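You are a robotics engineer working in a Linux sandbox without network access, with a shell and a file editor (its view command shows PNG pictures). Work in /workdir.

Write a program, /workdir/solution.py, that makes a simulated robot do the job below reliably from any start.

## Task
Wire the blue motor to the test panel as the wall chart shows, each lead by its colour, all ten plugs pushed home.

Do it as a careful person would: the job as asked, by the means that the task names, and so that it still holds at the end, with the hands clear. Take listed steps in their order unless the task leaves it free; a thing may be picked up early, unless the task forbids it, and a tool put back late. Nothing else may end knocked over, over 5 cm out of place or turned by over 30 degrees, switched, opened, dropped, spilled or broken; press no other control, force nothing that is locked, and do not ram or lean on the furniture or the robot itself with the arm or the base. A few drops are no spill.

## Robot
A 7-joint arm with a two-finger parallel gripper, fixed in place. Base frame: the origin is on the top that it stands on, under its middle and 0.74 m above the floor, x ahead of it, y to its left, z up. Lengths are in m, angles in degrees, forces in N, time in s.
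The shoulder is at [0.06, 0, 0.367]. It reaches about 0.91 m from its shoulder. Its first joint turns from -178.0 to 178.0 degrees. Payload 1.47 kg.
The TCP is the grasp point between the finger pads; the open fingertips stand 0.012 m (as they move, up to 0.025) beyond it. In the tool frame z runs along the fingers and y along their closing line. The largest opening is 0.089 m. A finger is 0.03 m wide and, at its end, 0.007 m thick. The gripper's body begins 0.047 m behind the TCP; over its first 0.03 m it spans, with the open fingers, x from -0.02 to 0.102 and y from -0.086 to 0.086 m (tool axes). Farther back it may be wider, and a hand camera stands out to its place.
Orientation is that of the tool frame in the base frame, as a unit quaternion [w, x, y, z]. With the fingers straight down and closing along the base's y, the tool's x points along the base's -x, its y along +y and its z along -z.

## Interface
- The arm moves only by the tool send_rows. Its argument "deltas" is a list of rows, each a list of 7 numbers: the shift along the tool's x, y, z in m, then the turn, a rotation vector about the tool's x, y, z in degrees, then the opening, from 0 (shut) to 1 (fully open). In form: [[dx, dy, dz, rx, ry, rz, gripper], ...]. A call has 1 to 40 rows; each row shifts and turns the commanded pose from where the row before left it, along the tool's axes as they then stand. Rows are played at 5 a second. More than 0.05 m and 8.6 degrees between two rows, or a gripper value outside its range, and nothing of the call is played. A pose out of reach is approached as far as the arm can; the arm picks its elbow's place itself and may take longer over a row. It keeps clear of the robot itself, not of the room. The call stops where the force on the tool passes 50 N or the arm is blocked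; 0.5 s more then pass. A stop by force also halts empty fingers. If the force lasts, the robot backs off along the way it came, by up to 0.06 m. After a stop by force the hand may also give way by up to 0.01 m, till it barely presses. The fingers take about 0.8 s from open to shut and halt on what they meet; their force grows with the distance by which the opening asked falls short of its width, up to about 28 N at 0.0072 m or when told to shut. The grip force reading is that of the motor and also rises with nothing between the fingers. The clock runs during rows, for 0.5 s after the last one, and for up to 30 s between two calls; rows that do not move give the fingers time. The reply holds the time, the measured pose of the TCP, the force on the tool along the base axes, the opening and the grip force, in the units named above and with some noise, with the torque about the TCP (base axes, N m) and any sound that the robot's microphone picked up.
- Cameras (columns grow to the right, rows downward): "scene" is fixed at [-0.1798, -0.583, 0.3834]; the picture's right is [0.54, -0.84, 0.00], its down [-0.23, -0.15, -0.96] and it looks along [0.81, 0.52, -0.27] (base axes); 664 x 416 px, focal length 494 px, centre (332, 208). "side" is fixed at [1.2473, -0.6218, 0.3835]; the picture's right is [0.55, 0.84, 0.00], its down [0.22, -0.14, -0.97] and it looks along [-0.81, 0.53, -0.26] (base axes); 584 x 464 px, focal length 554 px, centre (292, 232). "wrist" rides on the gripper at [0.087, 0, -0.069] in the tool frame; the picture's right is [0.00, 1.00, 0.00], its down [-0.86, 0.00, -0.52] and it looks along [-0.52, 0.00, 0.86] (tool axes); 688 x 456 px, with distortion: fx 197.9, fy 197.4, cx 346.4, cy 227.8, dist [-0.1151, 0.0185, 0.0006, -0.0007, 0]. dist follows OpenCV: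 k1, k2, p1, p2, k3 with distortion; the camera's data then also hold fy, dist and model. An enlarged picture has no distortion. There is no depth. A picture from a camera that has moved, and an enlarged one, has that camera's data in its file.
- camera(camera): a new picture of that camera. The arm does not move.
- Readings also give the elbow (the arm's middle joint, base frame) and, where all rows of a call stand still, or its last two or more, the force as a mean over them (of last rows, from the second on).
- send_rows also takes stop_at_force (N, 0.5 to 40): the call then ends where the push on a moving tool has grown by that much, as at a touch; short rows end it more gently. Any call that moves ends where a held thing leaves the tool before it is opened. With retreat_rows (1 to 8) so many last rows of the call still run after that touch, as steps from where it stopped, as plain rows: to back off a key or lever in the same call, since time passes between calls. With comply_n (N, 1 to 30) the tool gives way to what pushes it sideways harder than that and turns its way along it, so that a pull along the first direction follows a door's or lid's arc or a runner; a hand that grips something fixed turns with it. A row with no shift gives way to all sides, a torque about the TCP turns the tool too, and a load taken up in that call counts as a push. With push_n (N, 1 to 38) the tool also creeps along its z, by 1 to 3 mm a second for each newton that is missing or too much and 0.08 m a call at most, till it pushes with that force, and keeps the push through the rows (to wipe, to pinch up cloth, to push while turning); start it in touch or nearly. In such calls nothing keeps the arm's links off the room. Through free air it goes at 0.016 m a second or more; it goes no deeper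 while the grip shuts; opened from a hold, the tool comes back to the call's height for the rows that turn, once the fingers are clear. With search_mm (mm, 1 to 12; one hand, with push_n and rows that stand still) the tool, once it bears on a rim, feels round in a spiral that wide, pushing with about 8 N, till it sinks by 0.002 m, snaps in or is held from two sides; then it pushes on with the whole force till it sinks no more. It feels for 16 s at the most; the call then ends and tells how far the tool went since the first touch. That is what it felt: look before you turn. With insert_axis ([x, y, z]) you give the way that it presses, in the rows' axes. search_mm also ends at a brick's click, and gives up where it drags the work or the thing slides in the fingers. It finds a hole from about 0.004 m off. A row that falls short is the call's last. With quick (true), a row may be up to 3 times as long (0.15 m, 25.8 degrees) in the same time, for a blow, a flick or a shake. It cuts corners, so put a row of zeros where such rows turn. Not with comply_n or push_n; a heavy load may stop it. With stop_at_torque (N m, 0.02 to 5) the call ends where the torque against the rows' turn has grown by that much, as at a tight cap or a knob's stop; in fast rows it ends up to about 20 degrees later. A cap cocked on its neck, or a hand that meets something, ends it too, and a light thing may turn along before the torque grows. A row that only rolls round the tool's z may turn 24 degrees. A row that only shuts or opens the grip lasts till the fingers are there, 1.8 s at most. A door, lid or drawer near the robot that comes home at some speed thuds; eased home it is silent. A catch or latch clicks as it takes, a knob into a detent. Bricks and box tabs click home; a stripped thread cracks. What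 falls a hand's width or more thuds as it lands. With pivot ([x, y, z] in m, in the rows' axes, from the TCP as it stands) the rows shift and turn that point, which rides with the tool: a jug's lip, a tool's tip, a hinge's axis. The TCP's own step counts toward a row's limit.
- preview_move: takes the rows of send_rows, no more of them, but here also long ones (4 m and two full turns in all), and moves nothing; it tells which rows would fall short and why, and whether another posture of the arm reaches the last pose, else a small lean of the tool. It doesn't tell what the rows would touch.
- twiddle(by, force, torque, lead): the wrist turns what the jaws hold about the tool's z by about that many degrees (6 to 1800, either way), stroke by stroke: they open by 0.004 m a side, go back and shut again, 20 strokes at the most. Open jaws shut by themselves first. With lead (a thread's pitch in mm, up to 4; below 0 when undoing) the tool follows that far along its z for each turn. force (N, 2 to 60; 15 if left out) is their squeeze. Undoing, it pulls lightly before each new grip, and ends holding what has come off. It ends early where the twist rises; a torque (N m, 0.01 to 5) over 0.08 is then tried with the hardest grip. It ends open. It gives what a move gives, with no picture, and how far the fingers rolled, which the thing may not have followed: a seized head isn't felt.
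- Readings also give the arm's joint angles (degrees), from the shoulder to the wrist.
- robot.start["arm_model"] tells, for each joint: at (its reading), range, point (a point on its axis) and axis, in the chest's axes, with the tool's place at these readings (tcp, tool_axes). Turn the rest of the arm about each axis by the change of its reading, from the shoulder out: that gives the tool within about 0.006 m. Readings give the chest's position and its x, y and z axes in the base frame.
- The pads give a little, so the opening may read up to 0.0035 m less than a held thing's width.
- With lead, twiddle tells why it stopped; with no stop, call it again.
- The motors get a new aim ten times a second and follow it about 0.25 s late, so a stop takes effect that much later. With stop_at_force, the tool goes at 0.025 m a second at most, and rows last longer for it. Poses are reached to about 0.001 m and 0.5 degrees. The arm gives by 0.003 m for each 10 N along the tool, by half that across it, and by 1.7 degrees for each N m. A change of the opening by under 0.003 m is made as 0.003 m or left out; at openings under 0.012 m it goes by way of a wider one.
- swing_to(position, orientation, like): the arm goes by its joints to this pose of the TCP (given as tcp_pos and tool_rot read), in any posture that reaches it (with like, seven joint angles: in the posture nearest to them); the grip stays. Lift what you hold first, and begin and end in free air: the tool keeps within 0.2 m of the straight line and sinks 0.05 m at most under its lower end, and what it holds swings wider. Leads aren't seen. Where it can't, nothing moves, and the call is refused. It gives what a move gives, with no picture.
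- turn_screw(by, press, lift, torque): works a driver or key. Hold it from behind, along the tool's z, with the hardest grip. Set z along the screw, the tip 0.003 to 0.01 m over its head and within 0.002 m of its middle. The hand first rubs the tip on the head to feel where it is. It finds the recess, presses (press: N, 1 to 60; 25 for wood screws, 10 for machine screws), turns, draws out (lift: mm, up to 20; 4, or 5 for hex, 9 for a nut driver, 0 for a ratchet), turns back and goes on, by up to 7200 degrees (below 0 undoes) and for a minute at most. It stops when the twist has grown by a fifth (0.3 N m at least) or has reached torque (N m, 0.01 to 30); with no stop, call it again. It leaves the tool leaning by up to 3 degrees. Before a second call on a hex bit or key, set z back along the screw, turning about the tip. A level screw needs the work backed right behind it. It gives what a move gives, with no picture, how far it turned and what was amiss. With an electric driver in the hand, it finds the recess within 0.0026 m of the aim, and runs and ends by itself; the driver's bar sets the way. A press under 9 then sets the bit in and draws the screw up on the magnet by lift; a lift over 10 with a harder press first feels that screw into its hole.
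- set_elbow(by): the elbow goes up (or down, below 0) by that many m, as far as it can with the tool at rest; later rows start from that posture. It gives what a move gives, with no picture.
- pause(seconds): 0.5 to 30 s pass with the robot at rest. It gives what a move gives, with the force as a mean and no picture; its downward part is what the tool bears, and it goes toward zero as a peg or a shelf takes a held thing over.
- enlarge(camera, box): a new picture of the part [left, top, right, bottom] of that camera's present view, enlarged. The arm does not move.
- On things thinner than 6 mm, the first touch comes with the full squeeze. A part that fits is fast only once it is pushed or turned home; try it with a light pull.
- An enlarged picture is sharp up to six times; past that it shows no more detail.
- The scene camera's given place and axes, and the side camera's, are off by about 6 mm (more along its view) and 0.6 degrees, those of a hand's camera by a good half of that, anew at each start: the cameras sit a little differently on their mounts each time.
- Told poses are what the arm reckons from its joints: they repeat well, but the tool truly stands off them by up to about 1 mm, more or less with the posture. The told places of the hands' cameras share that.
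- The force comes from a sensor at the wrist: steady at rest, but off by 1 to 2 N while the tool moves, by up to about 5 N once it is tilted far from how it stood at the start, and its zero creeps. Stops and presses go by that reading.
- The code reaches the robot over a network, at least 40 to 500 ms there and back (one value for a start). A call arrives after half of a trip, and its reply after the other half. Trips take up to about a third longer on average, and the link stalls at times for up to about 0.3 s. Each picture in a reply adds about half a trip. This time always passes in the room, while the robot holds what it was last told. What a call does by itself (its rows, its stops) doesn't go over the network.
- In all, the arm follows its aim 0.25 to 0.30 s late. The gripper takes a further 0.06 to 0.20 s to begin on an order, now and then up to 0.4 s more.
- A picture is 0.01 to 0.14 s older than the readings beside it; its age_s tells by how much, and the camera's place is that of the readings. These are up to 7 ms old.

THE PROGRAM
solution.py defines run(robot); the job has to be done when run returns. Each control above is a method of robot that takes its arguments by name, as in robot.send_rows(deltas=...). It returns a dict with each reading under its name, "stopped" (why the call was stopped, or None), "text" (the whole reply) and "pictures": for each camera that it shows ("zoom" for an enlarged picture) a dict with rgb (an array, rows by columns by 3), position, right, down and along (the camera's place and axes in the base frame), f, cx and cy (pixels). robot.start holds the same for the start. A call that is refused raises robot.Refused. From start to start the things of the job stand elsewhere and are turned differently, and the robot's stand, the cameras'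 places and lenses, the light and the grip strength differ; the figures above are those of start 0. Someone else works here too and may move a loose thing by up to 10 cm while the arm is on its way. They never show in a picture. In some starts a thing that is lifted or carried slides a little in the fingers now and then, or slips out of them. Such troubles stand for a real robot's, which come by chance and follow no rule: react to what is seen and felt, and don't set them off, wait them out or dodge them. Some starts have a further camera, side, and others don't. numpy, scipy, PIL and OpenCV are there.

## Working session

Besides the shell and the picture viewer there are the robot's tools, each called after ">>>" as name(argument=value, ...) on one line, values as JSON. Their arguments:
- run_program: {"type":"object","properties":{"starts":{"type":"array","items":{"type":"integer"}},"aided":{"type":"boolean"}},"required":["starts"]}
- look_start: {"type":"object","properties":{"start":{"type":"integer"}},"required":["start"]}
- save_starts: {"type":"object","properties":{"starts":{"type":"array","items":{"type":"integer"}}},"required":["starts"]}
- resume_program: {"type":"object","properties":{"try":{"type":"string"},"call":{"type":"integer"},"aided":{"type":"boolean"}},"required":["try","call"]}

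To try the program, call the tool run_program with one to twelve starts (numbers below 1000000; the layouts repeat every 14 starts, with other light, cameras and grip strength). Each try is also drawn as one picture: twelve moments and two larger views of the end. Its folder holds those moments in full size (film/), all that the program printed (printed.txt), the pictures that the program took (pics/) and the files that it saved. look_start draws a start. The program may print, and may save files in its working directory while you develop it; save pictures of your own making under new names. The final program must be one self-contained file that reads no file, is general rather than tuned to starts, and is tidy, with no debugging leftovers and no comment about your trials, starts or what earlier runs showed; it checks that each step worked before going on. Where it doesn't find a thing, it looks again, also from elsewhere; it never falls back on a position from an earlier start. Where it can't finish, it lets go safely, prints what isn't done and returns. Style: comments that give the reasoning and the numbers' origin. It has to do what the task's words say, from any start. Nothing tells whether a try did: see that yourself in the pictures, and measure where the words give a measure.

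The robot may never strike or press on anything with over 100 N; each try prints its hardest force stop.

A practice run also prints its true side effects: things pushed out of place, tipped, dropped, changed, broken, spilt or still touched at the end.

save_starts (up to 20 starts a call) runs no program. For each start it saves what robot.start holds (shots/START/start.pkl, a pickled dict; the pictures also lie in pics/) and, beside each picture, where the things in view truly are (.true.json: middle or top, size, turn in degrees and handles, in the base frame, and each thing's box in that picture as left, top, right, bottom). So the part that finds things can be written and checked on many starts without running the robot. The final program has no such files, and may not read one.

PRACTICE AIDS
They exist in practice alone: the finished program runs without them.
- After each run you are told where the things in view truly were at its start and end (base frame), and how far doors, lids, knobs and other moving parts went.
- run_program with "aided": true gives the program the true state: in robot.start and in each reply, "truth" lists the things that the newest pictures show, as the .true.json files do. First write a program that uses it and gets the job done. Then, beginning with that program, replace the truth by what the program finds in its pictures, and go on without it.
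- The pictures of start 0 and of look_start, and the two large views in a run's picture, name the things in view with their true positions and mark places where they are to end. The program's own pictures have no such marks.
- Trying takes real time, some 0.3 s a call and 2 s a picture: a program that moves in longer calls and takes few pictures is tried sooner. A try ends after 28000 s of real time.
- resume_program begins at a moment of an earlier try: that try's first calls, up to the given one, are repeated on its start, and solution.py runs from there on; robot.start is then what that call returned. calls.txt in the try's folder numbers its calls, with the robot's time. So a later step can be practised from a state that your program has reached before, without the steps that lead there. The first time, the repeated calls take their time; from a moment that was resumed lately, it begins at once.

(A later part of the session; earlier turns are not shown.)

```bash
cd /workdir; ls -la . src dev runs | head -100; cat src/00_head.py src/10_picture.py
```

```text
.:
total 76
drwxr-xr-x  9 agent agent  4096 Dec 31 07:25 .
drwxr-xr-x 22 root  root   4096 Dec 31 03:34 ..
drwxr-xr-x  2 agent agent  4096 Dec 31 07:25 dev
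drwxr-xr-x  2 agent agent  4096 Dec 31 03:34 pics
drwxr-xr-x  9 agent agent  4096 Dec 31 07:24 runs
drwxr-xr-x 62 agent agent  4096 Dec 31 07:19 shots
-rw-r--r--  1 agent agent 36039 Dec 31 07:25 solution.py
drwxr-xr-x  2 agent agent  4096 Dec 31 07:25 src
drwxr-xr-x  3 agent agent  4096 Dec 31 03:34 start0
drwxr-xr-x  2 agent agent  4096 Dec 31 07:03 v

dev:
total 92
drwxr-xr-x 2 agent agent  4096 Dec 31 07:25 .
drwxr-xr-x 9 agent agent  4096 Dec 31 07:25 ..
-rw-r--r-- 1 agent agent  5152 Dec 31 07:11 base0.py
-rwxr-xr-x 1 agent agent   219 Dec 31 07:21 build.sh
-rw-r--r-- 1 agent agent  1338 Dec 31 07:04 e1.py
-rw-r--r-- 1 agent agent  1458 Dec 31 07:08 e2.py
-rw-r--r-- 1 agent agent   913 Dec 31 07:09 e3.py
-rw-r--r-- 1 agent agent  1349 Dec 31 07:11 e4.py
-rw-r--r-- 1 agent agent  1763 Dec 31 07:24 e5.py
-rw-r--r-- 1 agent agent 34276 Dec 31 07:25 lib.py
-rw-r--r-- 1 agent agent   643 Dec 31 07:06 mont.py
-rw-r--r-- 1 agent agent   746 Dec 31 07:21 t_bench.py
-rw-r--r-- 1 agent agent  1262 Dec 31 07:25 t_cal.py
-rw-r--r-- 1 agent agent   829 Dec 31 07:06 util.py

runs:
total 36
drwxr-xr-x 9 agent agent 4096 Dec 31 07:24 .
drwxr-xr-x 9 agent agent 4096 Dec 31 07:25 ..
drwxr-xr-x 4 agent agent 4096 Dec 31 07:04 002_start0
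drwxr-xr-x 4 agent agent 4096 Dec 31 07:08 003_start0
drwxr-xr-x 4 agent agent 4096 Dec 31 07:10 004_start0
drwxr-xr-x 4 agent agent 4096 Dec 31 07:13 005_start0
drwxr-xr-x 4 agent agent 4096 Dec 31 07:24 008_start15
drwxr-xr-x 4 agent agent 4096 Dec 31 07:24 008_start4
drwxr-xr-x 4 agent agent 4096 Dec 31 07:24 008_start42

src:
total 52
drwxr-xr-x 2 agent agent  4096 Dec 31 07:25 .
drwxr-xr-x 9 agent agent  4096 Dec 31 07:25 ..
-rw-r--r-- 1 agent agent  2349 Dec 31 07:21 00_head.py
-rw-r--r-- 1 agent agent  4543 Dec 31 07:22 10_picture.py
-rw-r--r-- 1 agent agent  2719 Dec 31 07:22 20_bench.py
-rw-r--r-- 1 agent agent 11318 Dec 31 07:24 30_arm.py
-rw-r--r-- 1 agent agent  7501 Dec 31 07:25 40_devices.py
-rw-r--r-- 1 agent agent  5846 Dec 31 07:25 50_chart.py
"""Wire the blue motor to the test panel as the wall chart shows.

Plan: find the bench in the first pictures; find both rows of sockets with the hand camera, which
also calibrates that camera; read the chart; then, plug by plug, map the leads from above, take a
plug, carry it to its socket and push it in until it snaps. A plug that lies badly is first pulled
to a better place by its cable. Lengths are in m, angles in radians, forces in N.
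"""
import itertools
from dataclasses import dataclass, field

import cv2
import numpy as np
from scipy import ndimage
from scipy.optimize import least_squares, linear_sum_assignment
from scipy.spatial import cKDTree
from scipy.spatial.transform import Rotation

UP = np.array([0.0, 0.0, 1.0])
DEG = np.pi / 180
COLOURS = ("red", "green", "blue", "yellow", "black")

# Sizes of the parts, measured in enlarged pictures. A plug is a pin, an eight-sided body and a
# tapered boot; its place is its middle, 0.030 m behind the pin's tip.
PLUG_RADIUS = 0.0065
PLUG_TIP, PLUG_FRONT, PLUG_REAR, PLUG_END = 0.030, 0.012, -0.018, -0.030
CABLE_RADIUS = 0.0022
LEAD_LENGTH = 0.466          # from plug middle to plug middle, laid straight
SOCKET_HEIGHT = 0.062
SOCKET_PITCH = 0.0344
RING_RADIUS = 0.0085         # the dark ring printed round each socket
DEVICE_TOP = 0.14

# The robot's own base plate, which overhangs the bench: x range, y range, z range.
BASE_PLATE = ((-0.15, 0.145), (-0.145, 0.235), (0.0, 0.10))
SHOULDER = np.array([0.06, 0.0, 0.367])


class Trouble(Exception):
    """A step did not work; the message says which."""


def wrap(angle):
    return (angle + np.pi) % (2 * np.pi) - np.pi


def heading(yaw):
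    return np.array([np.cos(yaw), np.sin(yaw), 0.0])


def yaw_of(vector):
    return float(np.arctan2(vector[1], vector[0]))


def at_height(point, z):
    return np.array([point[0], point[1], z], float)


def turn(rotation_vector):
    return cv2.Rodrigues(np.asarray(rotation_vector, float))[0]


def tool_axes(yaw, lean):
    """The tool pointing down with its -x (the side away from the hand camera) towards yaw, and its
    fingertips swung that way by lean. A held plug's pin then points towards yaw."""
    ahead = heading(yaw)
    z = ahead * np.sin(lean) - UP * np.cos(lean)
    x = -ahead * np.cos(lean) - UP * np.sin(lean)
    return np.column_stack([x, np.cross(z, x), z])


# ------------------------------------------------------------------------------------- pictures

class Picture:
    """A picture and its camera. mount corrects the told camera: a shift and a turn in its axes."""

    def __init__(self, data, mount=None):
        self.data = data
        self.rgb = data["rgb"]
        self.height, self.width = self.rgb.shape[:2]
        self.focal = np.array([data["f"], data.get("fy", data["f"])], float)
        self.centre = np.array([data["cx"], data["cy"]], float)
        self.dist = np.array(data["dist"], float) if data.get("dist") is not None else None
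        self.position = np.array(data["position"], float)
        self.axes = np.column_stack([data["right"], data["down"], data["along"]]).astype(float)
        if mount is not None:
            self.position = self.position + self.axes @ mount[:3]
            self.axes = self.axes @ turn(mount[3:])
        self.hidden = np.zeros((self.height, self.width), np.uint8)   # where the hand is in the way

    def project(self, points):
        """Pixels of points; those behind the camera land far outside the picture."""
        local = (np.asarray(points, float) - self.position) @ self.axes
        depth = local[..., 2:]
        xy = np.where(depth > 1e-3, local[..., :2] / np.maximum(depth, 1e-3), 20.0)
        if self.dist is not None:
            k1, k2, p1, p2, k3 = self.dist
            x, y = xy[..., 0], xy[..., 1]
            r2 = x * x + y * y
            k = 1 + r2 * (k1 + r2 * (k2 + r2 * k3))
            xy = np.stack([x * k + 2 * p1 * x * y + p2 * (r2 + 2 * x * x),
                           y * k + p1 * (r2 + 2 * y * y) + 2 * p2 * x * y], -1)
        return xy * self.focal + self.centre

    def rays(self, pixels):
        xy = (np.asarray(pixels, float).reshape(-1, 2) - self.centre) / self.focal
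        if self.dist is not None:
            xy = cv2.undistortPointsIter(xy[:, None], np.eye(3), self.dist, None, None,
                                         (cv2.TERM_CRITERIA_COUNT, 30, 0))[:, 0]
        return np.column_stack([xy, np.ones(len(xy))]) @ self.axes.T

    def on_plane(self, pixels, point, normal):
        """Where the pixels' rays meet a plane; NaN where they run away from it."""
        rays = self.rays(pixels)
        reach = (np.asarray(point) - self.position) @ normal / (rays @ normal + 1e-12)
        return self.position + rays * np.where(reach > 0, reach, np.nan)[:, None]

    def at_level(self, pixels, z):
        return self.on_plane(pixels, z * UP, UP)

    def sample(self, points):
        """The colours seen at a grid of points, and which of them are in view."""
        pixels = np.clip(self.project(points), -1e4, 1e4).astype(np.float32)
        colours = cv2.remap(self.rgb.astype(np.float32), pixels, None, cv2.INTER_LINEAR)
        seen = cv2.remap(1 - self.hidden, pixels, None, cv2.INTER_NEAREST) > 0
        seen &= (pixels[..., 0] > 1) & (pixels[..., 0] < self.width - 2)
        seen &= (pixels[..., 1] > 1) & (pixels[..., 1] < self.height - 2)
        return colours, seen

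    def outline(self, corners):
        """The mask of a convex solid given by its corners."""
        mask = np.zeros((self.height, self.width), np.uint8)
        pixels = np.clip(self.project(corners), -2e4, 2e4)
        cv2.fillConvexPoly(mask, cv2.convexHull(np.round(pixels).astype(np.int32)), 1)
        return mask


def grid(origin, first, second, first_range, second_range, step):
    """Points of a plane: the columns run along first, the rows along second."""
    a = np.arange(first_range[0], first_range[1] + step / 2, step)
    b = np.arange(second_range[0], second_range[1] + step / 2, step)
    return origin + a[None, :, None] * first + b[:, None, None] * second


def box_corners(ranges):
    return np.array(list(itertools.product(*ranges)), float)


def disc(diameter):
    size = int(diameter) // 2 * 2 + 1
    return cv2.getStructuringElement(cv2.MORPH_ELLIPSE, (size, size))


def largest_part(mask):
    count, labels, stats, _ = cv2.connectedComponentsWithStats(mask.astype(np.uint8))
    return labels == 1 + np.argmax(stats[1:, cv2.CC_STAT_AREA]) if count > 1 else labels > 0


def log_colour(rgb):
    """In logarithms a colour cast or a shadow is a constant to subtract; the 10 keeps the grain
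    of dark pixels from passing for colour."""
    return np.log(np.asarray(rgb, np.float32) + 10)


def warmth(logs):
    """Yellow against blue: the bench top has more of it than anything else of its size."""
    return (logs[..., 0] + logs[..., 1]) / 2 - logs[..., 2]
```

```bash
cd /workdir; cat src/20_bench.py src/30_arm.py
```

```text
# ------------------------------------------------------------------------------------ the bench

@dataclass
class Bench:
    """The work's frame: centre lies among the leads; seen by someone who faces the wall, inward
    runs to the wall and along to the right."""
    centre: np.ndarray
    yaw: float

    @property
    def inward(self):
        return heading(self.yaw)

    @property
    def along(self):
        return heading(self.yaw - np.pi / 2)

    def point(self, along, inward, z):
        return at_height(self.centre + along * self.along + inward * self.inward, z)


def find_bench(picture):
    """A rough Bench from an overview, or None: the leads are thin coloured lines on the warm bench
    top and lie along it, and the big blue motor stands on the wall's side of them."""
    ground = log_colour(cv2.medianBlur(picture.rgb, 21))
    contrast = log_colour(cv2.GaussianBlur(picture.rgb, (0, 0), 0.7)) - ground
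    warm = warmth(ground)
    bench_warmth = np.percentile(warm, 96)
    top = largest_part(warm > bench_warmth - 0.12)
    top = cv2.erode(cv2.morphologyEx(top.astype(np.uint8), cv2.MORPH_CLOSE, disc(15)), disc(5)) > 0
    leads = []
    for channel, least in ((0, 0.30), (1, 0.14), (2, 0.25)):
        others = np.delete(contrast, channel, axis=2).max(axis=2)
        rows, columns = np.nonzero(top & (contrast[..., channel] - others > least))
        if len(rows) < 25:
            continue
        points = picture.at_level(np.column_stack([columns, rows]), CABLE_RADIUS)
        points = points[np.linalg.norm(points, axis=1) < 1.05]
        # One point for each 0.01 m, so that the end nearer to the camera weighs no more.
        cells = np.unique(np.round(points / 0.01), axis=0) * 0.01
        if len(cells) >= 15:
            cells = cells[np.linalg.norm(cells - np.median(cells, axis=0), axis=1) < 0.33]
        if len(cells) >= 15:
            leads.append(cells)
    if len(leads) < 2:
        return None
    centre = np.mean([cells.mean(axis=0) for cells in leads], axis=0)
    spread = sum(np.cov(cells[:, :2].T) for cells in leads)
    sizes, directions = np.linalg.eigh(spread)
    if sizes[1] < 0.08 ** 2 * len(leads) or sizes[0] > 0.25 * sizes[1]:
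        return None
    rows, columns = np.nonzero((warm < bench_warmth - 0.62) & (ground[..., 1] > ground[..., 0] + 0.15))
    if len(rows) < 100:
        return None
    motor = picture.at_level(np.column_stack([columns, rows]), 0.09)
    motor = motor[np.linalg.norm(motor - centre, axis=1) < 0.45]
    if len(motor) < 100:
        return None
    inward = np.append(directions[:, 0], 0.0)
    inward *= np.sign((np.median(motor, axis=0) - centre) @ inward)
    return Bench(at_height(centre, 0.0), yaw_of(inward))


# -------------------------------------------------------------------------------------- the arm

FULL_GAP = 0.0889


def tip_reach(gap):
    """How far the fingertips stand beyond the TCP: the linkage swings them out as it shuts."""
    return float(np.interp(gap, [0.0, 0.013, 0.027, 0.05, FULL_GAP], [0.0255, 0.0254, 0.025, 0.0225, 0.012]))


def hand_boxes(gap):
    """The hand as boxes in tool axes, measured in side views: fingers, linkages, body, the block
    on its back, and the camera with its stalk."""
    half, tip = gap / 2, tip_reach(gap)
    boxes = [((-0.022, 0.034), (-0.050, 0.050), (-0.077, -0.047)),
             ((-0.045, 0.034), (-0.050, 0.050), (-0.200, -0.077)),
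             ((-0.063, -0.030), (-0.022, 0.022), (-0.127, -0.085)),
             ((0.066, 0.106), (-0.016, 0.016), (-0.105, -0.062)),
             ((0.034, 0.080), (-0.008, 0.008), (-0.135, -0.090))]
    for side in (-1, 1):
        boxes += [((-0.015, 0.015), (side * half, side * (half + 0.007)), (tip - 0.010, tip)),
                  ((-0.015, 0.015), (side * half, side * (half + 0.013)), (tip - 0.045, tip - 0.008)),
                  ((-0.015, 0.015), (side * half, side * (half + 0.030)), (tip - 0.060, tip - 0.035)),
                  ((-0.015, 0.015), (side * half, side * (half + 0.045)), (-0.060, tip - 0.052))]
    return boxes


@dataclass
class Pose:
    """A pose of the tool as in tool_axes. The yaw is not wrapped: it tells which way round the
    wrist has to turn to get there."""
    position: np.ndarray
    yaw: float
    lean: float

    @property
    def axes(self):
        return tool_axes(self.yaw, self.lean)

    @property
    def roll(self):
        """About the last joint's angle, which is 0 with the camera facing away from the robot."""
        return yaw_of(self.position - SHOULDER) - self.yaw + np.pi

    def shifted(self, shift):
        return Pose(self.position + shift, self.yaw, self.lean)

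    def at_height(self, z):
        return Pose(at_height(self.position, z), self.yaw, self.lean)

    def rolled_near(self, roll=0.0):
        """The same pose, reached with the last joint as near as can be to roll."""
        return Pose(self.position, self.yaw + self.roll - roll - wrap(self.roll - roll), self.lean)

    def towards(self, other, part):
        return Pose(self.position + part * (other.position - self.position),
                    self.yaw + part * (other.yaw - self.yaw), self.lean + part * (other.lean - self.lean))


class Kinematics:
    """The arm's joints as robot.start tells them. Left to itself the arm swings its elbow far out,
    into the wall, when a joint runs out of travel; so poses are only used if a posture with the
    elbow near its upright plane has room in every joint."""
    LOWEST = np.radians([-165, -100, -60, 35, -140, -60, -169])
    HIGHEST = np.radians([165, 100, 60, 170, 140, 150, 169])

    def __init__(self, start, position, axes):
        model, chest = start["arm_model"], np.array(start["chest axes"], float)
        self.home = np.radians(model["at"])
        self.points = np.array(model["point"]) @ chest + start["chest position"]
        self.directions = np.array(model["axis"]) @ chest
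        self.directions /= np.linalg.norm(self.directions, axis=1, keepdims=True)
        self.tool = position, axes

    def forward(self, joints):
        """The tool's place and axes, and a point and the direction of each joint's axis."""
        rotation, shift, points, directions = np.eye(3), np.zeros(3), [], []
        for point, direction, angle in zip(self.points, self.directions, joints - self.home):
            points.append(rotation @ point + shift)
            directions.append(rotation @ direction)
            step = turn(direction * angle)
            shift = shift + rotation @ (point - step @ point)
            rotation = rotation @ step
        return rotation @ self.tool[0] + shift, rotation @ self.tool[1], np.array(points), np.array(directions)

    def posture(self, pose):
        """Joint angles for a pose, or None. The third joint is only used to spare the last."""
        for swivel in (0.0, 20 * DEG, 35 * DEG):
            joints = self._solve(pose, swivel * -np.sign(pose.roll))
            if joints is not None and np.all((joints > self.LOWEST) & (joints < self.HIGHEST)):
                return joints
            if joints is None or abs(joints[6]) < self.HIGHEST[6]:
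                return None
        return None

    def _solve(self, pose, swivel):
        free, axes = [0, 1, 3, 4, 5, 6], pose.axes
        joints = np.array([yaw_of(pose.position - SHOULDER) - swivel / 2, 0.4, swivel, 2.0, 0.0, 0.7, pose.roll])
        for _ in range(40):
            position, now, points, directions = self.forward(joints)
            # Turns are weighed as if they moved a point 0.3 m away.
            error = np.r_[pose.position - position, 0.3 * cv2.Rodrigues(axes @ now.T)[0].ravel()]
            if np.linalg.norm(error) < 3e-4:
                return joints
            slope = np.r_[np.cross(directions, position - points).T, 0.3 * directions.T][:, free]
            step = slope.T @ np.linalg.solve(slope @ slope.T + 1e-4 * np.eye(6), error)
            joints[free] += step * min(1.0, 0.4 / np.abs(step).max())
        return None


class Arm:
    """Moves by absolute poses, and looks. Rows count from the commanded pose, so that is kept."""

    def __init__(self, robot):
        self.robot = robot
        self.reply = robot.start
        self.kinematics = Kinematics(robot.start, self.position, self.axes)
        self.pose = Pose(self.position, yaw_of(-self.axes[:, 0]), 0.0).rolled_near(self.joints[6])
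        self.commanded = self.position, self.axes
        self.asked_gap = FULL_GAP
        self.mount = np.zeros(6)
        self.lens = dict(robot.start["pictures"]["wrist"])
        camera = Picture(self.lens)
        self.camera_place = (camera.position - self.position) @ self.axes
        self.camera_axes = self.axes.T @ camera.axes

    @property
    def position(self):
        return np.array(self.reply["tcp_pos"], float)

    @property
    def axes(self):
        w, x, y, z = self.reply["tool_rot"]
        return Rotation.from_quat([x, y, z, w]).as_matrix()

    @property
    def joints(self):
        return np.radians(self.reply["joint angles"])

    @property
    def force(self):
        return np.array(self.reply["force"], float)

    @property
    def gap(self):
        return float(self.reply["finger_gap"])

    def move(self, *poses, step=0.04, guard=None):
        """Goes straight through the poses, step per row at most. With guard, a push of that many N
        stops it. Returns whether it got there; heard holds the sounds on the way."""
        path, before = [], self.pose
        for pose in poses:
            swing = np.hypot(pose.yaw - before.yaw, pose.lean - before.lean)
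            count = max(np.linalg.norm(pose.position - before.position) / step, swing / (7.5 * DEG), 1)
            count = int(np.ceil(count - 1e-6))
            path += [before.towards(pose, (i + 1) / count) for i in range(count)]
            before = pose
        self.heard = ""
        for first in range(0, len(path), 40):
            piece, rows = path[first:first + 40], []
            position, axes = self.commanded
            for pose in piece:
                turned = np.degrees(cv2.Rodrigues(axes.T @ pose.axes)[0].ravel())
                rows.append([*map(float, (pose.position - position) @ axes), *map(float, turned),
                             self.asked_gap / FULL_GAP])
                position, axes = pose.position, pose.axes
            options = {} if guard is None else {"stop_at_force": guard}
            self.reply = self.robot.send_rows(deltas=rows, **options)
            self.heard += " ".join(line for line in self.reply["text"].splitlines() if "heard" in line)
            if self.reply["stopped"] or "out of reach" in self.reply["text"]:
                self._start_afresh([self.pose] + piece)
                return False
            self.pose, self.commanded = piece[-1], (position, axes)
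        return True

    def _start_afresh(self, path):
        """After a stop the commanded pose is about the measured one, somewhere on the path."""
        nearest = min(path, key=lambda pose: np.linalg.norm(pose.position - self.position)
                      + 0.1 * np.linalg.norm(pose.axes - self.axes))
        self.commanded = self.position, self.axes
        yaw = nearest.yaw + wrap(yaw_of(self.axes[:, 1]) - np.pi / 2 - nearest.yaw)
        self.pose = Pose(self.position, yaw, float(np.arcsin(-self.axes[2, 0])))

    def settle(self, pose, tolerance, step=0.01, guard=None):
        """Goes to a pose and takes out what friction in the joints leaves over, up to 1 mm."""
        aim = pose
        for _ in range(4):
            if not self.move(aim, step=step, guard=guard):
                return False
            error = pose.position - self.position
            if np.linalg.norm(error) < tolerance:
                break
            aim = aim.shifted(0.7 * error)
        return True

    def swing(self, pose):
        """Goes by the joints, high over the bench, which also brings the elbow back to its place."""
        joints = self.kinematics.posture(pose)
        if joints is None:
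            raise Trouble("a pose is out of reach")
        x, y, z, w = Rotation.from_matrix(pose.axes).as_quat()
        try:
            self.reply = self.robot.swing_to(position=pose.position.tolist(), orientation=[w, x, y, z],
                                             like=np.degrees(joints).tolist())
        except self.robot.Refused as refusal:
            raise Trouble(f"the arm refused a move ({refusal})") from refusal
        if self.reply["stopped"]:
            self._start_afresh([self.pose.towards(pose, part) for part in np.linspace(0, 1, 20)])
            raise Trouble("the arm was stopped on its way")
        self.pose, self.commanded = pose, (pose.position, pose.axes)

    def grip(self, gap):
        self.asked_gap = gap
        self.reply = self.robot.send_rows(deltas=[[0, 0, 0, 0, 0, 0, gap / FULL_GAP]])

    def pose_for_camera(self, place, yaw, lean):
        return Pose(place - tool_axes(yaw, lean) @ self.camera_place, yaw, lean).rolled_near()

    def look(self, points):
        """An enlarged picture from the hand camera that takes in the points."""
        axes = self.axes @ self.camera_axes
        whole = Picture({**self.lens, "position": self.position + self.axes @ self.camera_place,
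                         "right": axes[:, 0], "down": axes[:, 1], "along": axes[:, 2]}, self.mount)
        size = np.array([whole.width, whole.height])
        pixels = np.clip(whole.project(points), 0, size)
        # Past six times an enlargement shows nothing more.
        half = np.maximum(np.ptp(pixels, axis=0), size / 6) / 2
        middle = np.clip((pixels.min(axis=0) + pixels.max(axis=0)) / 2, half, size - half)
        box = [int(value) for value in (*(middle - half), *(middle + half))]
        picture = Picture(self.robot.enlarge(camera="wrist", box=box)["pictures"]["zoom"], self.mount)
        for ranges in hand_boxes(self.gap)[:1] + hand_boxes(self.gap)[5:]:
            picture.hidden |= picture.outline(self.position + box_corners(ranges) @ self.axes.T)
        return picture
```

```bash
cd /workdir; cat src/40_devices.py src/50_chart.py; cat dev/e5.py dev/build.sh dev/mont.py dev/util.py
```

```text
# ---------------------------------------------------------------------- the panel and the motor

@dataclass
class Device:
    """A row of five sockets: centre is the middle one, yaw points into the face."""
    centre: np.ndarray
    yaw: float
    name: str = "device"

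    @property
    def inward(self):
        return heading(self.yaw)

    @property
    def along(self):
        return heading(self.yaw - np.pi / 2)

    def socket(self, index):
        return self.centre + (index - 2) * SOCKET_PITCH * self.along

    @property
    def sockets(self):
        return np.array([self.socket(index) for index in range(5)])

    @property
    def label_plate(self):
        return self.from_local(box_corners(((-0.10, 0.10), (0, 0), (0.035, 0.107))))

    @property
    def boxes(self):
        """Its solid as ranges along, inward and up: the motor is a terminal box before a drum."""
        if self.name == "panel":
            return [((-0.102, 0.102), (0.0, 0.150), (0.0, DEVICE_TOP))]
        return [((-0.097, 0.097), (0.0, 0.045), (0.034, 0.107)),
                ((-0.125, 0.125), (0.030, 0.175), (0.0, DEVICE_TOP))]

    def from_local(self, points):
        return at_height(self.centre, 0.0) + np.asarray(points) @ np.array([self.along, self.inward, UP])

    def to_local(self, points):
        return (points - at_height(self.centre, 0.0)) @ np.array([self.along, self.inward, UP]).T


def dark_ellipses(picture):
    """The middles of the dark ellipses on light ground that could be socket rings."""
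    grey = cv2.GaussianBlur(picture.rgb.astype(np.float32).mean(axis=2), (0, 0), 0.8)
    paper = cv2.dilate(grey, np.ones((61, 61), np.uint8))
    contours, family = cv2.findContours((grey < 0.58 * paper).astype(np.uint8), cv2.RETR_CCOMP, cv2.CHAIN_APPROX_NONE)
    found = []
    for contour, (_, _, _, parent) in zip(contours, family[0] if contours else []):
        if parent >= 0 or len(contour) < 24:
            continue
        middle, axes, angle = cv2.fitEllipse(contour)
        place = picture.at_level(middle, SOCKET_HEIGHT)[0]
        if not np.all(np.isfinite(place)) or min(axes) < 5:
            continue
        expected = 2 * RING_RADIUS * picture.focal[0] / ((place - picture.position) @ picture.axes[:, 2])
        offsets = (contour[:, 0] - middle) @ turn(UP * angle * DEG)[:2, :2]
        misfit = (np.linalg.norm(2 * offsets / axes, axis=1) - 1) * min(axes) / 2
        if 0.65 < max(axes) / expected < 1.7 and np.std(misfit) < 0.3 + 0.006 * min(axes):
            found.append(middle)
    return np.array(found).reshape(-1, 2)


def find_devices(picture):
    """Every row of five rings that lie a socket pitch apart at the sockets' height."""
    places = picture.at_level(dark_ellipses(picture), SOCKET_HEIGHT) if picture.rgb.size else []
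    devices = []
    for first, last in itertools.combinations(places, 2):
        if abs(np.linalg.norm(last - first) / (4 * SOCKET_PITCH) - 1) > 0.10:
            continue
        row = np.linspace(first, last, 5)
        if np.linalg.norm(row[:, None] - places, axis=2).min(axis=1).max() < 0.004:
            inward = np.cross(UP, last - first)
            devices.append(Device(row[2], yaw_of(inward * np.sign(inward @ (row[2] - picture.position)))))
    return devices


def find_ring(picture, socket, device, reach=0.007):
    """The middle of the ring near socket, on the device's face, or None. The ring's outer edge is
    sought along rays, so that a part of it is enough when a plug or a finger hides the rest."""
    step = 0.0002
    angles = np.arange(72) * 5 * DEG
    spokes = np.cos(angles)[:, None] * device.along + np.sin(angles)[:, None] * UP
    middle = None
    # First the best place for the whole edge, then a circle through the edge itself.
    span = (-RING_RADIUS - reach - 0.003, RING_RADIUS + reach + 0.003)
    points = grid(socket, device.along, UP, span, span, step)
    colours, _ = picture.sample(points)
    grey = colours.mean(axis=2)
    paper = np.percentile(grey, 90)
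    half = int((RING_RADIUS + 0.0025) / step)
    radius = np.hypot(*np.mgrid[-half:half + 1, -half:half + 1]) * step - RING_RADIUS
    rim = np.where(np.abs(radius) < 0.002, np.sign(radius), 0).astype(np.float32)
    rim[rim > 0] /= (rim > 0).sum()
    rim[rim < 0] /= (rim < 0).sum()
    score = cv2.matchTemplate(np.minimum(grey / paper, 0.8).astype(np.float32), rim, cv2.TM_CCORR)
    row, column = np.unravel_index(np.argmax(score), score.shape)
    middle = points[row + half, column + half]
    radii = RING_RADIUS + np.arange(-0.002, 0.00201, 0.0001)
    colours, _ = picture.sample(middle + radii[None, :, None] * spokes[:, None])
    grey = colours.mean(axis=2)
    inner, outer = grey[:, :8].mean(axis=1), grey[:, -8:].mean(axis=1)
    clear = (inner < 0.5 * outer) & (outer > 0.45 * paper) & (np.ptp(grey[:, :8], axis=1) < 0.15 * outer)
    clear &= np.ptp(grey[:, -8:], axis=1) < 0.2 * outer
    if clear.sum() < 14:
        return None
    light = np.clip((grey - inner[:, None]) / np.maximum(outer - inner, 1)[:, None], 0, 1)
    edge = radii[-1] + 0.00005 - 0.0001 * light.sum(axis=1) - RING_RADIUS
    flat = np.column_stack([np.cos(angles), np.sin(angles)])[clear]
    # The last unknown is the blur's share of the radius, held small where only an arc is seen.
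    fit = least_squares(lambda x: np.r_[flat @ x[:2] + x[2] - edge[clear], 2 * x[2]], np.zeros(3),
                        loss="soft_l1", f_scale=0.00015, x_scale=0.001)
    if np.median(np.abs(fit.fun)) > 0.0003:
        return None
    return middle + fit.x[0] * device.along + fit.x[1] * UP


def ring_pixels(picture, device):
    """The pixels of all five rings of a device, or None."""
    rings = [find_ring(picture, socket, device) for socket in device.sockets]
    return None if any(ring is None for ring in rings) else picture.project(rings)


def calibrate(devices, sightings):
    """Fits the devices' places and the hand camera's mount to (picture, device, pixels) sightings
    from several sides. Moves the devices there; returns the mount and the mean misfit."""
    def fitted(x):
        return [Device(np.array([*x[7 + 3 * i:9 + 3 * i], x[6]]), x[9 + 3 * i]) for i in range(len(devices))]

    def misfits(x):
        models, errors = fitted(x), []
        for picture, device, pixels in sightings:
            camera, model = Picture(picture.data, x[:6]), models[[d is device for d in devices].index(True)]
            depth = (model.centre - camera.position) @ camera.axes[:, 2]
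            errors.append((camera.project(model.sockets) - pixels).ravel() * depth / camera.focal[0])
        return np.concatenate(errors)

    def weighed(x):
        # The mount is off by about 4 mm and 0.4 degrees, the arm's reckoning by up to 1 mm.
        return np.r_[misfits(x) / 0.0007, x[:3] / 0.004, x[3:6] / (0.4 * DEG), (x[6] - SOCKET_HEIGHT) / 0.0004]

    start = np.r_[np.zeros(6), SOCKET_HEIGHT, np.ravel([[*d.centre[:2], d.yaw] for d in devices])]
    x = least_squares(weighed, start, x_scale=0.001).x
    for device, model in zip(devices, fitted(x)):
        device.centre, device.yaw = model.centre, model.yaw
    return x[:6], float(np.sqrt(np.mean(misfits(x) ** 2)))


def blueness(picture, device):
    """How blue the top of the thing behind a row of sockets is."""
    colours, _ = picture.sample(grid(device.from_local([0, 0.09, 0.125]), device.along, device.inward,
                                     (-0.05, 0.05), (-0.02, 0.02), 0.004))
    return -float(np.median(warmth(log_colour(colours))))


# ------------------------------------------------------------------------------------ the chart

def on_paper(colours, reach):
    """Colours as parts of the paper's, which is the lightest within reach pixels."""
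    window = np.ones((reach, reach), np.uint8)
    paper = cv2.morphologyEx(cv2.GaussianBlur(colours, (0, 0), 1.5), cv2.MORPH_CLOSE, window)
    return colours / np.maximum(cv2.blur(paper, (reach // 2, reach // 2)), 1)


def glyph(colours):
    """The label in the middle of an upright patch as a small picture of fixed size, or None.
    Marks that run out of the patch belong to the neighbours."""
    grey = colours.mean(axis=2)
    ink, paper = np.percentile(grey, [3, 85])
    if ink > 0.6 * paper:
        return None
    dark = np.clip((paper - grey) / (paper - ink), 0, 1)
    count, marks, stats, _ = cv2.connectedComponentsWithStats((dark > 0.55).astype(np.uint8))
    height, width = grey.shape
    whole = [i for i, (x, y, w, h, _) in enumerate(stats[1:], 1)
             if x > 0 and y > 0 and x + w < width and y + h < height and h > 0.4 * height]
    if not whole:
        return None
    rows, columns = np.nonzero(np.isin(marks, whole))
    label = dark[rows.min():rows.max() + 1, columns.min():columns.max() + 1].astype(np.float32)
    label = cv2.GaussianBlur(cv2.resize(label, (28, 36), interpolation=cv2.INTER_AREA), (0, 0), 1.0)
    label = label.ravel() - label.mean()
    return label / np.linalg.norm(label)


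def socket_labels(picture, device):
    """The glyphs over a device's sockets, or None. They stand 0.013 to 0.037 m over them."""
    labels = [glyph(picture.sample(grid(socket, device.along, -UP, (-0.0165, 0.0165), (-0.0395, -0.0100), 0.0003))[0])
              for socket in device.sockets]
    return None if any(label is None for label in labels) else labels


def ink_colour(part):
    """The name of an ink from the part of the paper's light that it returns."""
    red, green, blue = part
    if max(part) < 0.35 and np.ptp(part) < 0.12:
        return "black"
    if min(red, green) > 1.8 * blue and green > 0.6 * red:
        return "yellow"
    return COLOURS[int(np.argmax(part))]


def chart_rows(picture, bench):
    """For each colour the glyphs left and right of its bar on the chart, or None. A bar ends in
    two blocks, which are thicker than any letter's stroke."""
    # The wall's distance is only a guess; it sets the scale, and sizes are tested loosely.
    step = 0.001
    points = grid(bench.point(0, 0.42, 0), bench.along, -UP, (-0.38, 0.38), (-0.42, 0.04), step)
    colours, seen = picture.sample(points)
    part = on_paper(colours, 61)
    ink = ((part.min(axis=2) < 0.55) & seen).astype(np.uint8)
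    count, marks, stats, middles = cv2.connectedComponentsWithStats(cv2.morphologyEx(ink, cv2.MORPH_OPEN, disc(13)))
    blocks = {colour: [] for colour in COLOURS}
    for i, (_, _, width, height, area) in enumerate(stats[1:], 1):
        if 18 < width < 50 and 13 < height < 36 and width > height and area > 0.7 * width * height:
            blocks[ink_colour(np.median(part[marks == i], axis=0))].append(middles[i])
    bars = {}
    for colour, found in blocks.items():
        pairs = [(a, b) for a, b in itertools.permutations(found, 2)
                 if 120 < b[0] - a[0] < 300 and abs(b[1] - a[1]) < 0.2 * (b[0] - a[0])
                 and ink[tuple(np.round(np.linspace(a, b, 40)).astype(int).T[::-1])].mean() > 0.95]
        if len(pairs) != 1:
            return None
        bars[colour] = pairs[0]
    # The blocks form two columns of evenly spaced rows, which takes the slant out of the letters.
    order = sorted(bars, key=lambda colour: bars[colour][0][1])
    flat = np.array([(side, row) for row in range(5) for side in (0, 1)], np.float32)
    ends = np.array([bars[colour] for colour in order], np.float32).reshape(-1, 2)
    slant, _ = cv2.findHomography(flat, ends)
    if slant is None or np.abs(cv2.perspectiveTransform(flat[None], slant)[0] - ends).max() > 4:
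        return None
    rows = {}
    for row, colour in enumerate(order):
        # The labels' middles lie 0.29 of a bar's length beyond its blocks.
        patches = [np.dstack(np.meshgrid(middle + np.linspace(-0.17, 0.17, 110), row + np.linspace(-0.6, 0.6, 90)))
                   for middle in (-0.29, 1.29)]
        rows[colour] = [glyph(cv2.remap(colours, cv2.perspectiveTransform(patch.astype(np.float32), slant),
                                        None, cv2.INTER_LINEAR)) for patch in patches]
    return None if any(label is None for pair in rows.values() for label in pair) else rows


def match_labels(wanted, labels):
    """For each glyph of a chart's column the index of its socket, and how sure that is: chart and
    devices are lettered alike, so each glyph must be more like its partner than like any other."""
    likeness = np.array(wanted) @ np.array(labels).T
    _, partners = linear_sum_assignment(-likeness)
    own = likeness[np.arange(5), partners]
    likeness[np.arange(5), partners] = -1
    return partners, float(min(own.min() - 0.6, (own - likeness.max(axis=1)).min()))


def read_chart(picture, bench, devices, labels):
    """{colour: [(device, socket index), (device, socket index)]}, or None if it can't be read."""
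    rows = chart_rows(picture, bench)
    if rows is None:
        return None
    readings = []
    for order in ((0, 1), (1, 0)):
        matches = [match_labels([rows[colour][column] for colour in COLOURS], labels[i])
                   for column, i in enumerate(order)]
        wiring = {colour: [(devices[i], int(match[0][row])) for i, match in zip(order, matches)]
                  for row, colour in enumerate(COLOURS)}
        readings.append((min(match[1] for match in matches), wiring))
    sureness, wiring = max(readings, key=lambda reading: reading[0])
    return wiring if sureness > 0.02 else None


def feasible(arm,bench,pose):
    side=np.sign((SHOULDER-pose.position)@bench.along)
    for k in range(10):
        p=pose.shifted(side*0.03*k*bench.along).rolled_near()
        if arm.kinematics.posture(p) is not None: return p
def run(robot):
    import pickle
    arm=Arm(robot); log={}
    bench=find_bench(Picture(robot.start['pictures']['scene']))
    sp=feasible(arm,bench,arm.pose_for_camera(bench.point(0,-0.04,0.40),bench.yaw,10*DEG))
    arm.swing(Pose(sp.position,sp.yaw+sp.roll-arm.pose.roll,0.0))
    arm.swing(sp)
    log['bench']=(bench.centre,bench.yaw)
    devs=[]
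    for side in (-1,1):
        pic=arm.look([bench.point(a,b,0) for a in (-0.03*side,0.42*side) for b in (-0.18,0.26)]); log[f'survey{side}']=(pic.data,arm.position,arm.axes,arm.gap)
    pic=arm.look([bench.point(a,b,0.06) for a in (-0.3,0.3) for b in (0.08,0.3)]); log['rows']=(pic.data,arm.position,arm.axes,arm.gap)
    devs=find_devices(pic); print(devs)
    cp=feasible(arm,bench,arm.pose_for_camera(bench.point(0,-0.04,0.40),bench.yaw,38*DEG))
    arm.swing(cp)
    pic=arm.look([bench.point(a,0.45,z) for a in (-0.3,0.3) for z in (0.0,0.38)]); log['chart']=(pic.data,arm.position,arm.axes,arm.gap)
    for i,d in enumerate(devs):
        for j,(dy,lean,dist,z) in enumerate([(-30,20,0.2,0.27),(0,30,0.2,0.21),(30,20,0.2,0.27)]):
            p=feasible(arm,bench,arm.pose_for_camera(at_height(d.centre-dist*d.inward,z),d.yaw+dy*DEG,lean*DEG))
            if j==0: arm.swing(p)
            else: arm.move(p)
            pic=arm.look(d.label_plate); log[f'dev{i}_{j}']=(pic.data,arm.position,arm.axes,arm.gap)
            print(i,j,np.round(np.degrees(arm.joints)),np.round((arm.position-p.position)*1000,1),len(find_devices(pic)))
    pickle.dump(log,open('log.pkl','wb'))
#!/bin/bash
# builds dev/lib.py (all of src) and solution.py (src + optional extra files)
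cd /workdir; cat src/*.py > dev/lib.py; cat src/*.py "$@" > solution.py; python3 -m py_compile solution.py && rm -rf __pycache__
import sys
from PIL import Image, ImageDraw
def mont(files,out,cols=2,scale=1.0):
    ims=[Image.open(f).convert('RGB') for f in files]
    ims=[i.resize((int(i.width*scale),int(i.height*scale)),Image.LANCZOS) for i in ims]
    w=max(i.width for i in ims); h=max(i.height for i in ims)
    W=Image.new('RGB',(w*cols,h*((len(ims)+cols-1)//cols)))
    for k,(i,f) in enumerate(zip(ims,files)):
        W.paste(i,((k%cols)*w,(k//cols)*h)); ImageDraw.Draw(W).text(((k%cols)*w+3,(k//cols)*h+3),f.split('/')[-1],fill=(255,0,255))
    W.save(out)
if __name__=='__main__':
    mont(sys.argv[3:],'/workdir/v/a.png',int(sys.argv[1]),float(sys.argv[2]))
import json, numpy as np, cv2, sys
sys.path.insert(0,'/workdir/dev')
from base0 import *
def load(f):
    f=f.replace('.png','')
    d=json.load(open(f+'.json'))
    for k in ('position','right','down','along','dist'):
        if k in d: d[k]=np.array(d[k],float)
    d['rgb']=cv2.imread(f+'.png')[:,:,::-1].copy()
    return d
def rays(pic,uv):
    uv=np.asarray(uv,float).reshape(-1,2)
    if 'dist' in pic:
        K=np.array([[pic['f'],0,pic['cx']],[0,pic.get('fy',pic['f']),pic['cy']],[0,0,1]])
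        xy=cv2.undistortPointsIter(uv[:,None],K,pic['dist'],None,None,(3,50,1e-9))[:,0]
    else: xy=(uv-[pic['cx'],pic['cy']])/pic['f']
    return xy[:,:1]*pic['right']+xy[:,1:]*pic['down']+pic['along']
def onplane(pic,uv,p0,n):
    d=rays(pic,uv); t=((np.array(p0)-pic['position'])@n)/(d@n); return pic['position']+d*t[:,None]
```

```bash
cd /workdir; ls runs/008_start4/pics | head -40; python3 dev/mont.py 2 1.0 $(ls runs/008_start4/pics/*zoom*.png | head -2) $(ls runs/008_start15/pics/*zoom*.png | head -2); cat shots/0/pics/*scene*.true.json | head -c 3500
```

```text
000_scene.json
000_scene.png
000_side.json
000_side.png
000_wrist.json
000_wrist.png
004_zoom.json
004_zoom.png
005_zoom.json
005_zoom.png
006_zoom.json
006_zoom.png
008_zoom.json
008_zoom.png
010_zoom.json
010_zoom.png
013_zoom.json
013_zoom.png
015_zoom.json
015_zoom.png
017_zoom.json
017_zoom.png
020_zoom.json
020_zoom.png
022_zoom.json
022_zoom.png
{"time_s": 0.0, "things": [{"name": "red test lead", "centre": [0.574, -0.255, 0.003], "corners": [[0.372, -0.265, 0.007], [0.777, -0.25, 0.007], [0.777, -0.25, 0.007], [0.372, -0.265, 0.007]], "top_z": 0.007, "box": [359, 250, 448, 338]}, {"name": "red plug", "centre": [0.344, -0.266, 0.006], "size": [0.013, 0.013, 0.06], "yaw": -88.0, "tilt": 90, "foot_top_z": [0.0, 0.013], "box": [336, 335, 360, 358]}, {"name": "red plug", "centre": [0.805, -0.252, 0.006], "size": [0.013, 0.013, 0.06], "yaw": -98.0, "tilt": 90, "foot_top_z": [0.0, 0.013], "box": [446, 243, 460, 252]}, {"name": "black test lead", "centre": [0.504, -0.243, 0.005], "corners": [[0.705, -0.268, 0.006], [0.705, -0.268, 0.006], [0.301, -0.239, 0.006], [0.301, -0.239, 0.006]], "top_z": 0.011, "box": [315, 263, 444, 355]}, {"name": "black plug", "centre": [0.273, -0.239, 0.006], "size": [0.013,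 0.013, 0.06], "yaw": 90.0, "tilt": 90, "foot_top_z": [-0.003, 0.016], "box": [287, 353, 316, 378]}, {"name": "black plug", "centre": [0.733, -0.268, 0.006], "size": [0.013, 0.013, 0.06], "yaw": -91.0, "tilt": 90, "foot_top_z": [-0.003, 0.016], "box": [442, 254, 455, 266]}, {"name": "yellow test lead", "centre": [0.584, -0.173, 0.003], "corners": [[0.786, -0.178, 0.007], [0.786, -0.178, 0.007], [0.381, -0.157, 0.007], [0.381, -0.157, 0.007]], "top_z": 0.007, "box": [302, 243, 419, 315]}, {"name": "yellow plug", "centre": [0.353, -0.157, 0.006], "size": [0.013, 0.013, 0.06], "yaw": -105.0, "tilt": 90, "foot_top_z": [0.0, 0.013], "box": [276, 313, 302, 332]}, {"name": "yellow plug", "centre": [0.814, -0.177, 0.006], "size": [0.013, 0.013, 0.06], "yaw": -150.0, "tilt": 90, "foot_top_z": [0.0, 0.013], "box": [417, 235, 428, 245]}, {"name": "blue test lead", "centre": [0.473, -0.173, 0.004], "corners": [[0.271, -0.188, 0.007], [0.672, -0.134, 0.007], [0.672, -0.134, 0.007], [0.271, -0.188, 0.007]], "top_z": 0.007, "box": [271, 254, 377, 353]}, {"name": "blue plug", "centre": [0.244, -0.191, 0.006], "size": [0.013, 0.013, 0.06], "yaw": 92.0, "tilt": 90, "foot_top_z": [0.0, 0.013], "box": [243, 351, 273, 378]}, {"name": "blue plug", "centre": [0.699, -0.129, 0.006], "size": [0.013, 0.013, 0.06], "yaw": -79.0, "tilt": 90, "foot_top_z": [0.0, 0.013], "box": [374, 245, 385, 256]}, {"name": "green test lead", "centre": [0.618, -0.063, 0.003], "corners": [[0.822, -0.084, 0.006], [0.822, -0.084, 0.006], [0.414, -0.041, 0.006], [0.414, -0.041, 0.006]], "top_z": 0.006, "box": [260, 231, 387, 290]}, {"name": "green plug", "centre": [0.386, -0.038, 0.006], "size": [0.013, 0.013, 0.06], "yaw": -153.0, "tilt": 90, "foot_top_z": [0.0, 0.013], "box": [231, 287, 260, 302]}, {"name": "green plug",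 "centre": [0.85, -0.086, 0.006], "size": [0.013, 0.013, 0.06], "yaw": -116.0, "tilt": 90, "foot_top_z": [0.0, 0.013], "box": [386, 224, 400, 233]}]}
```

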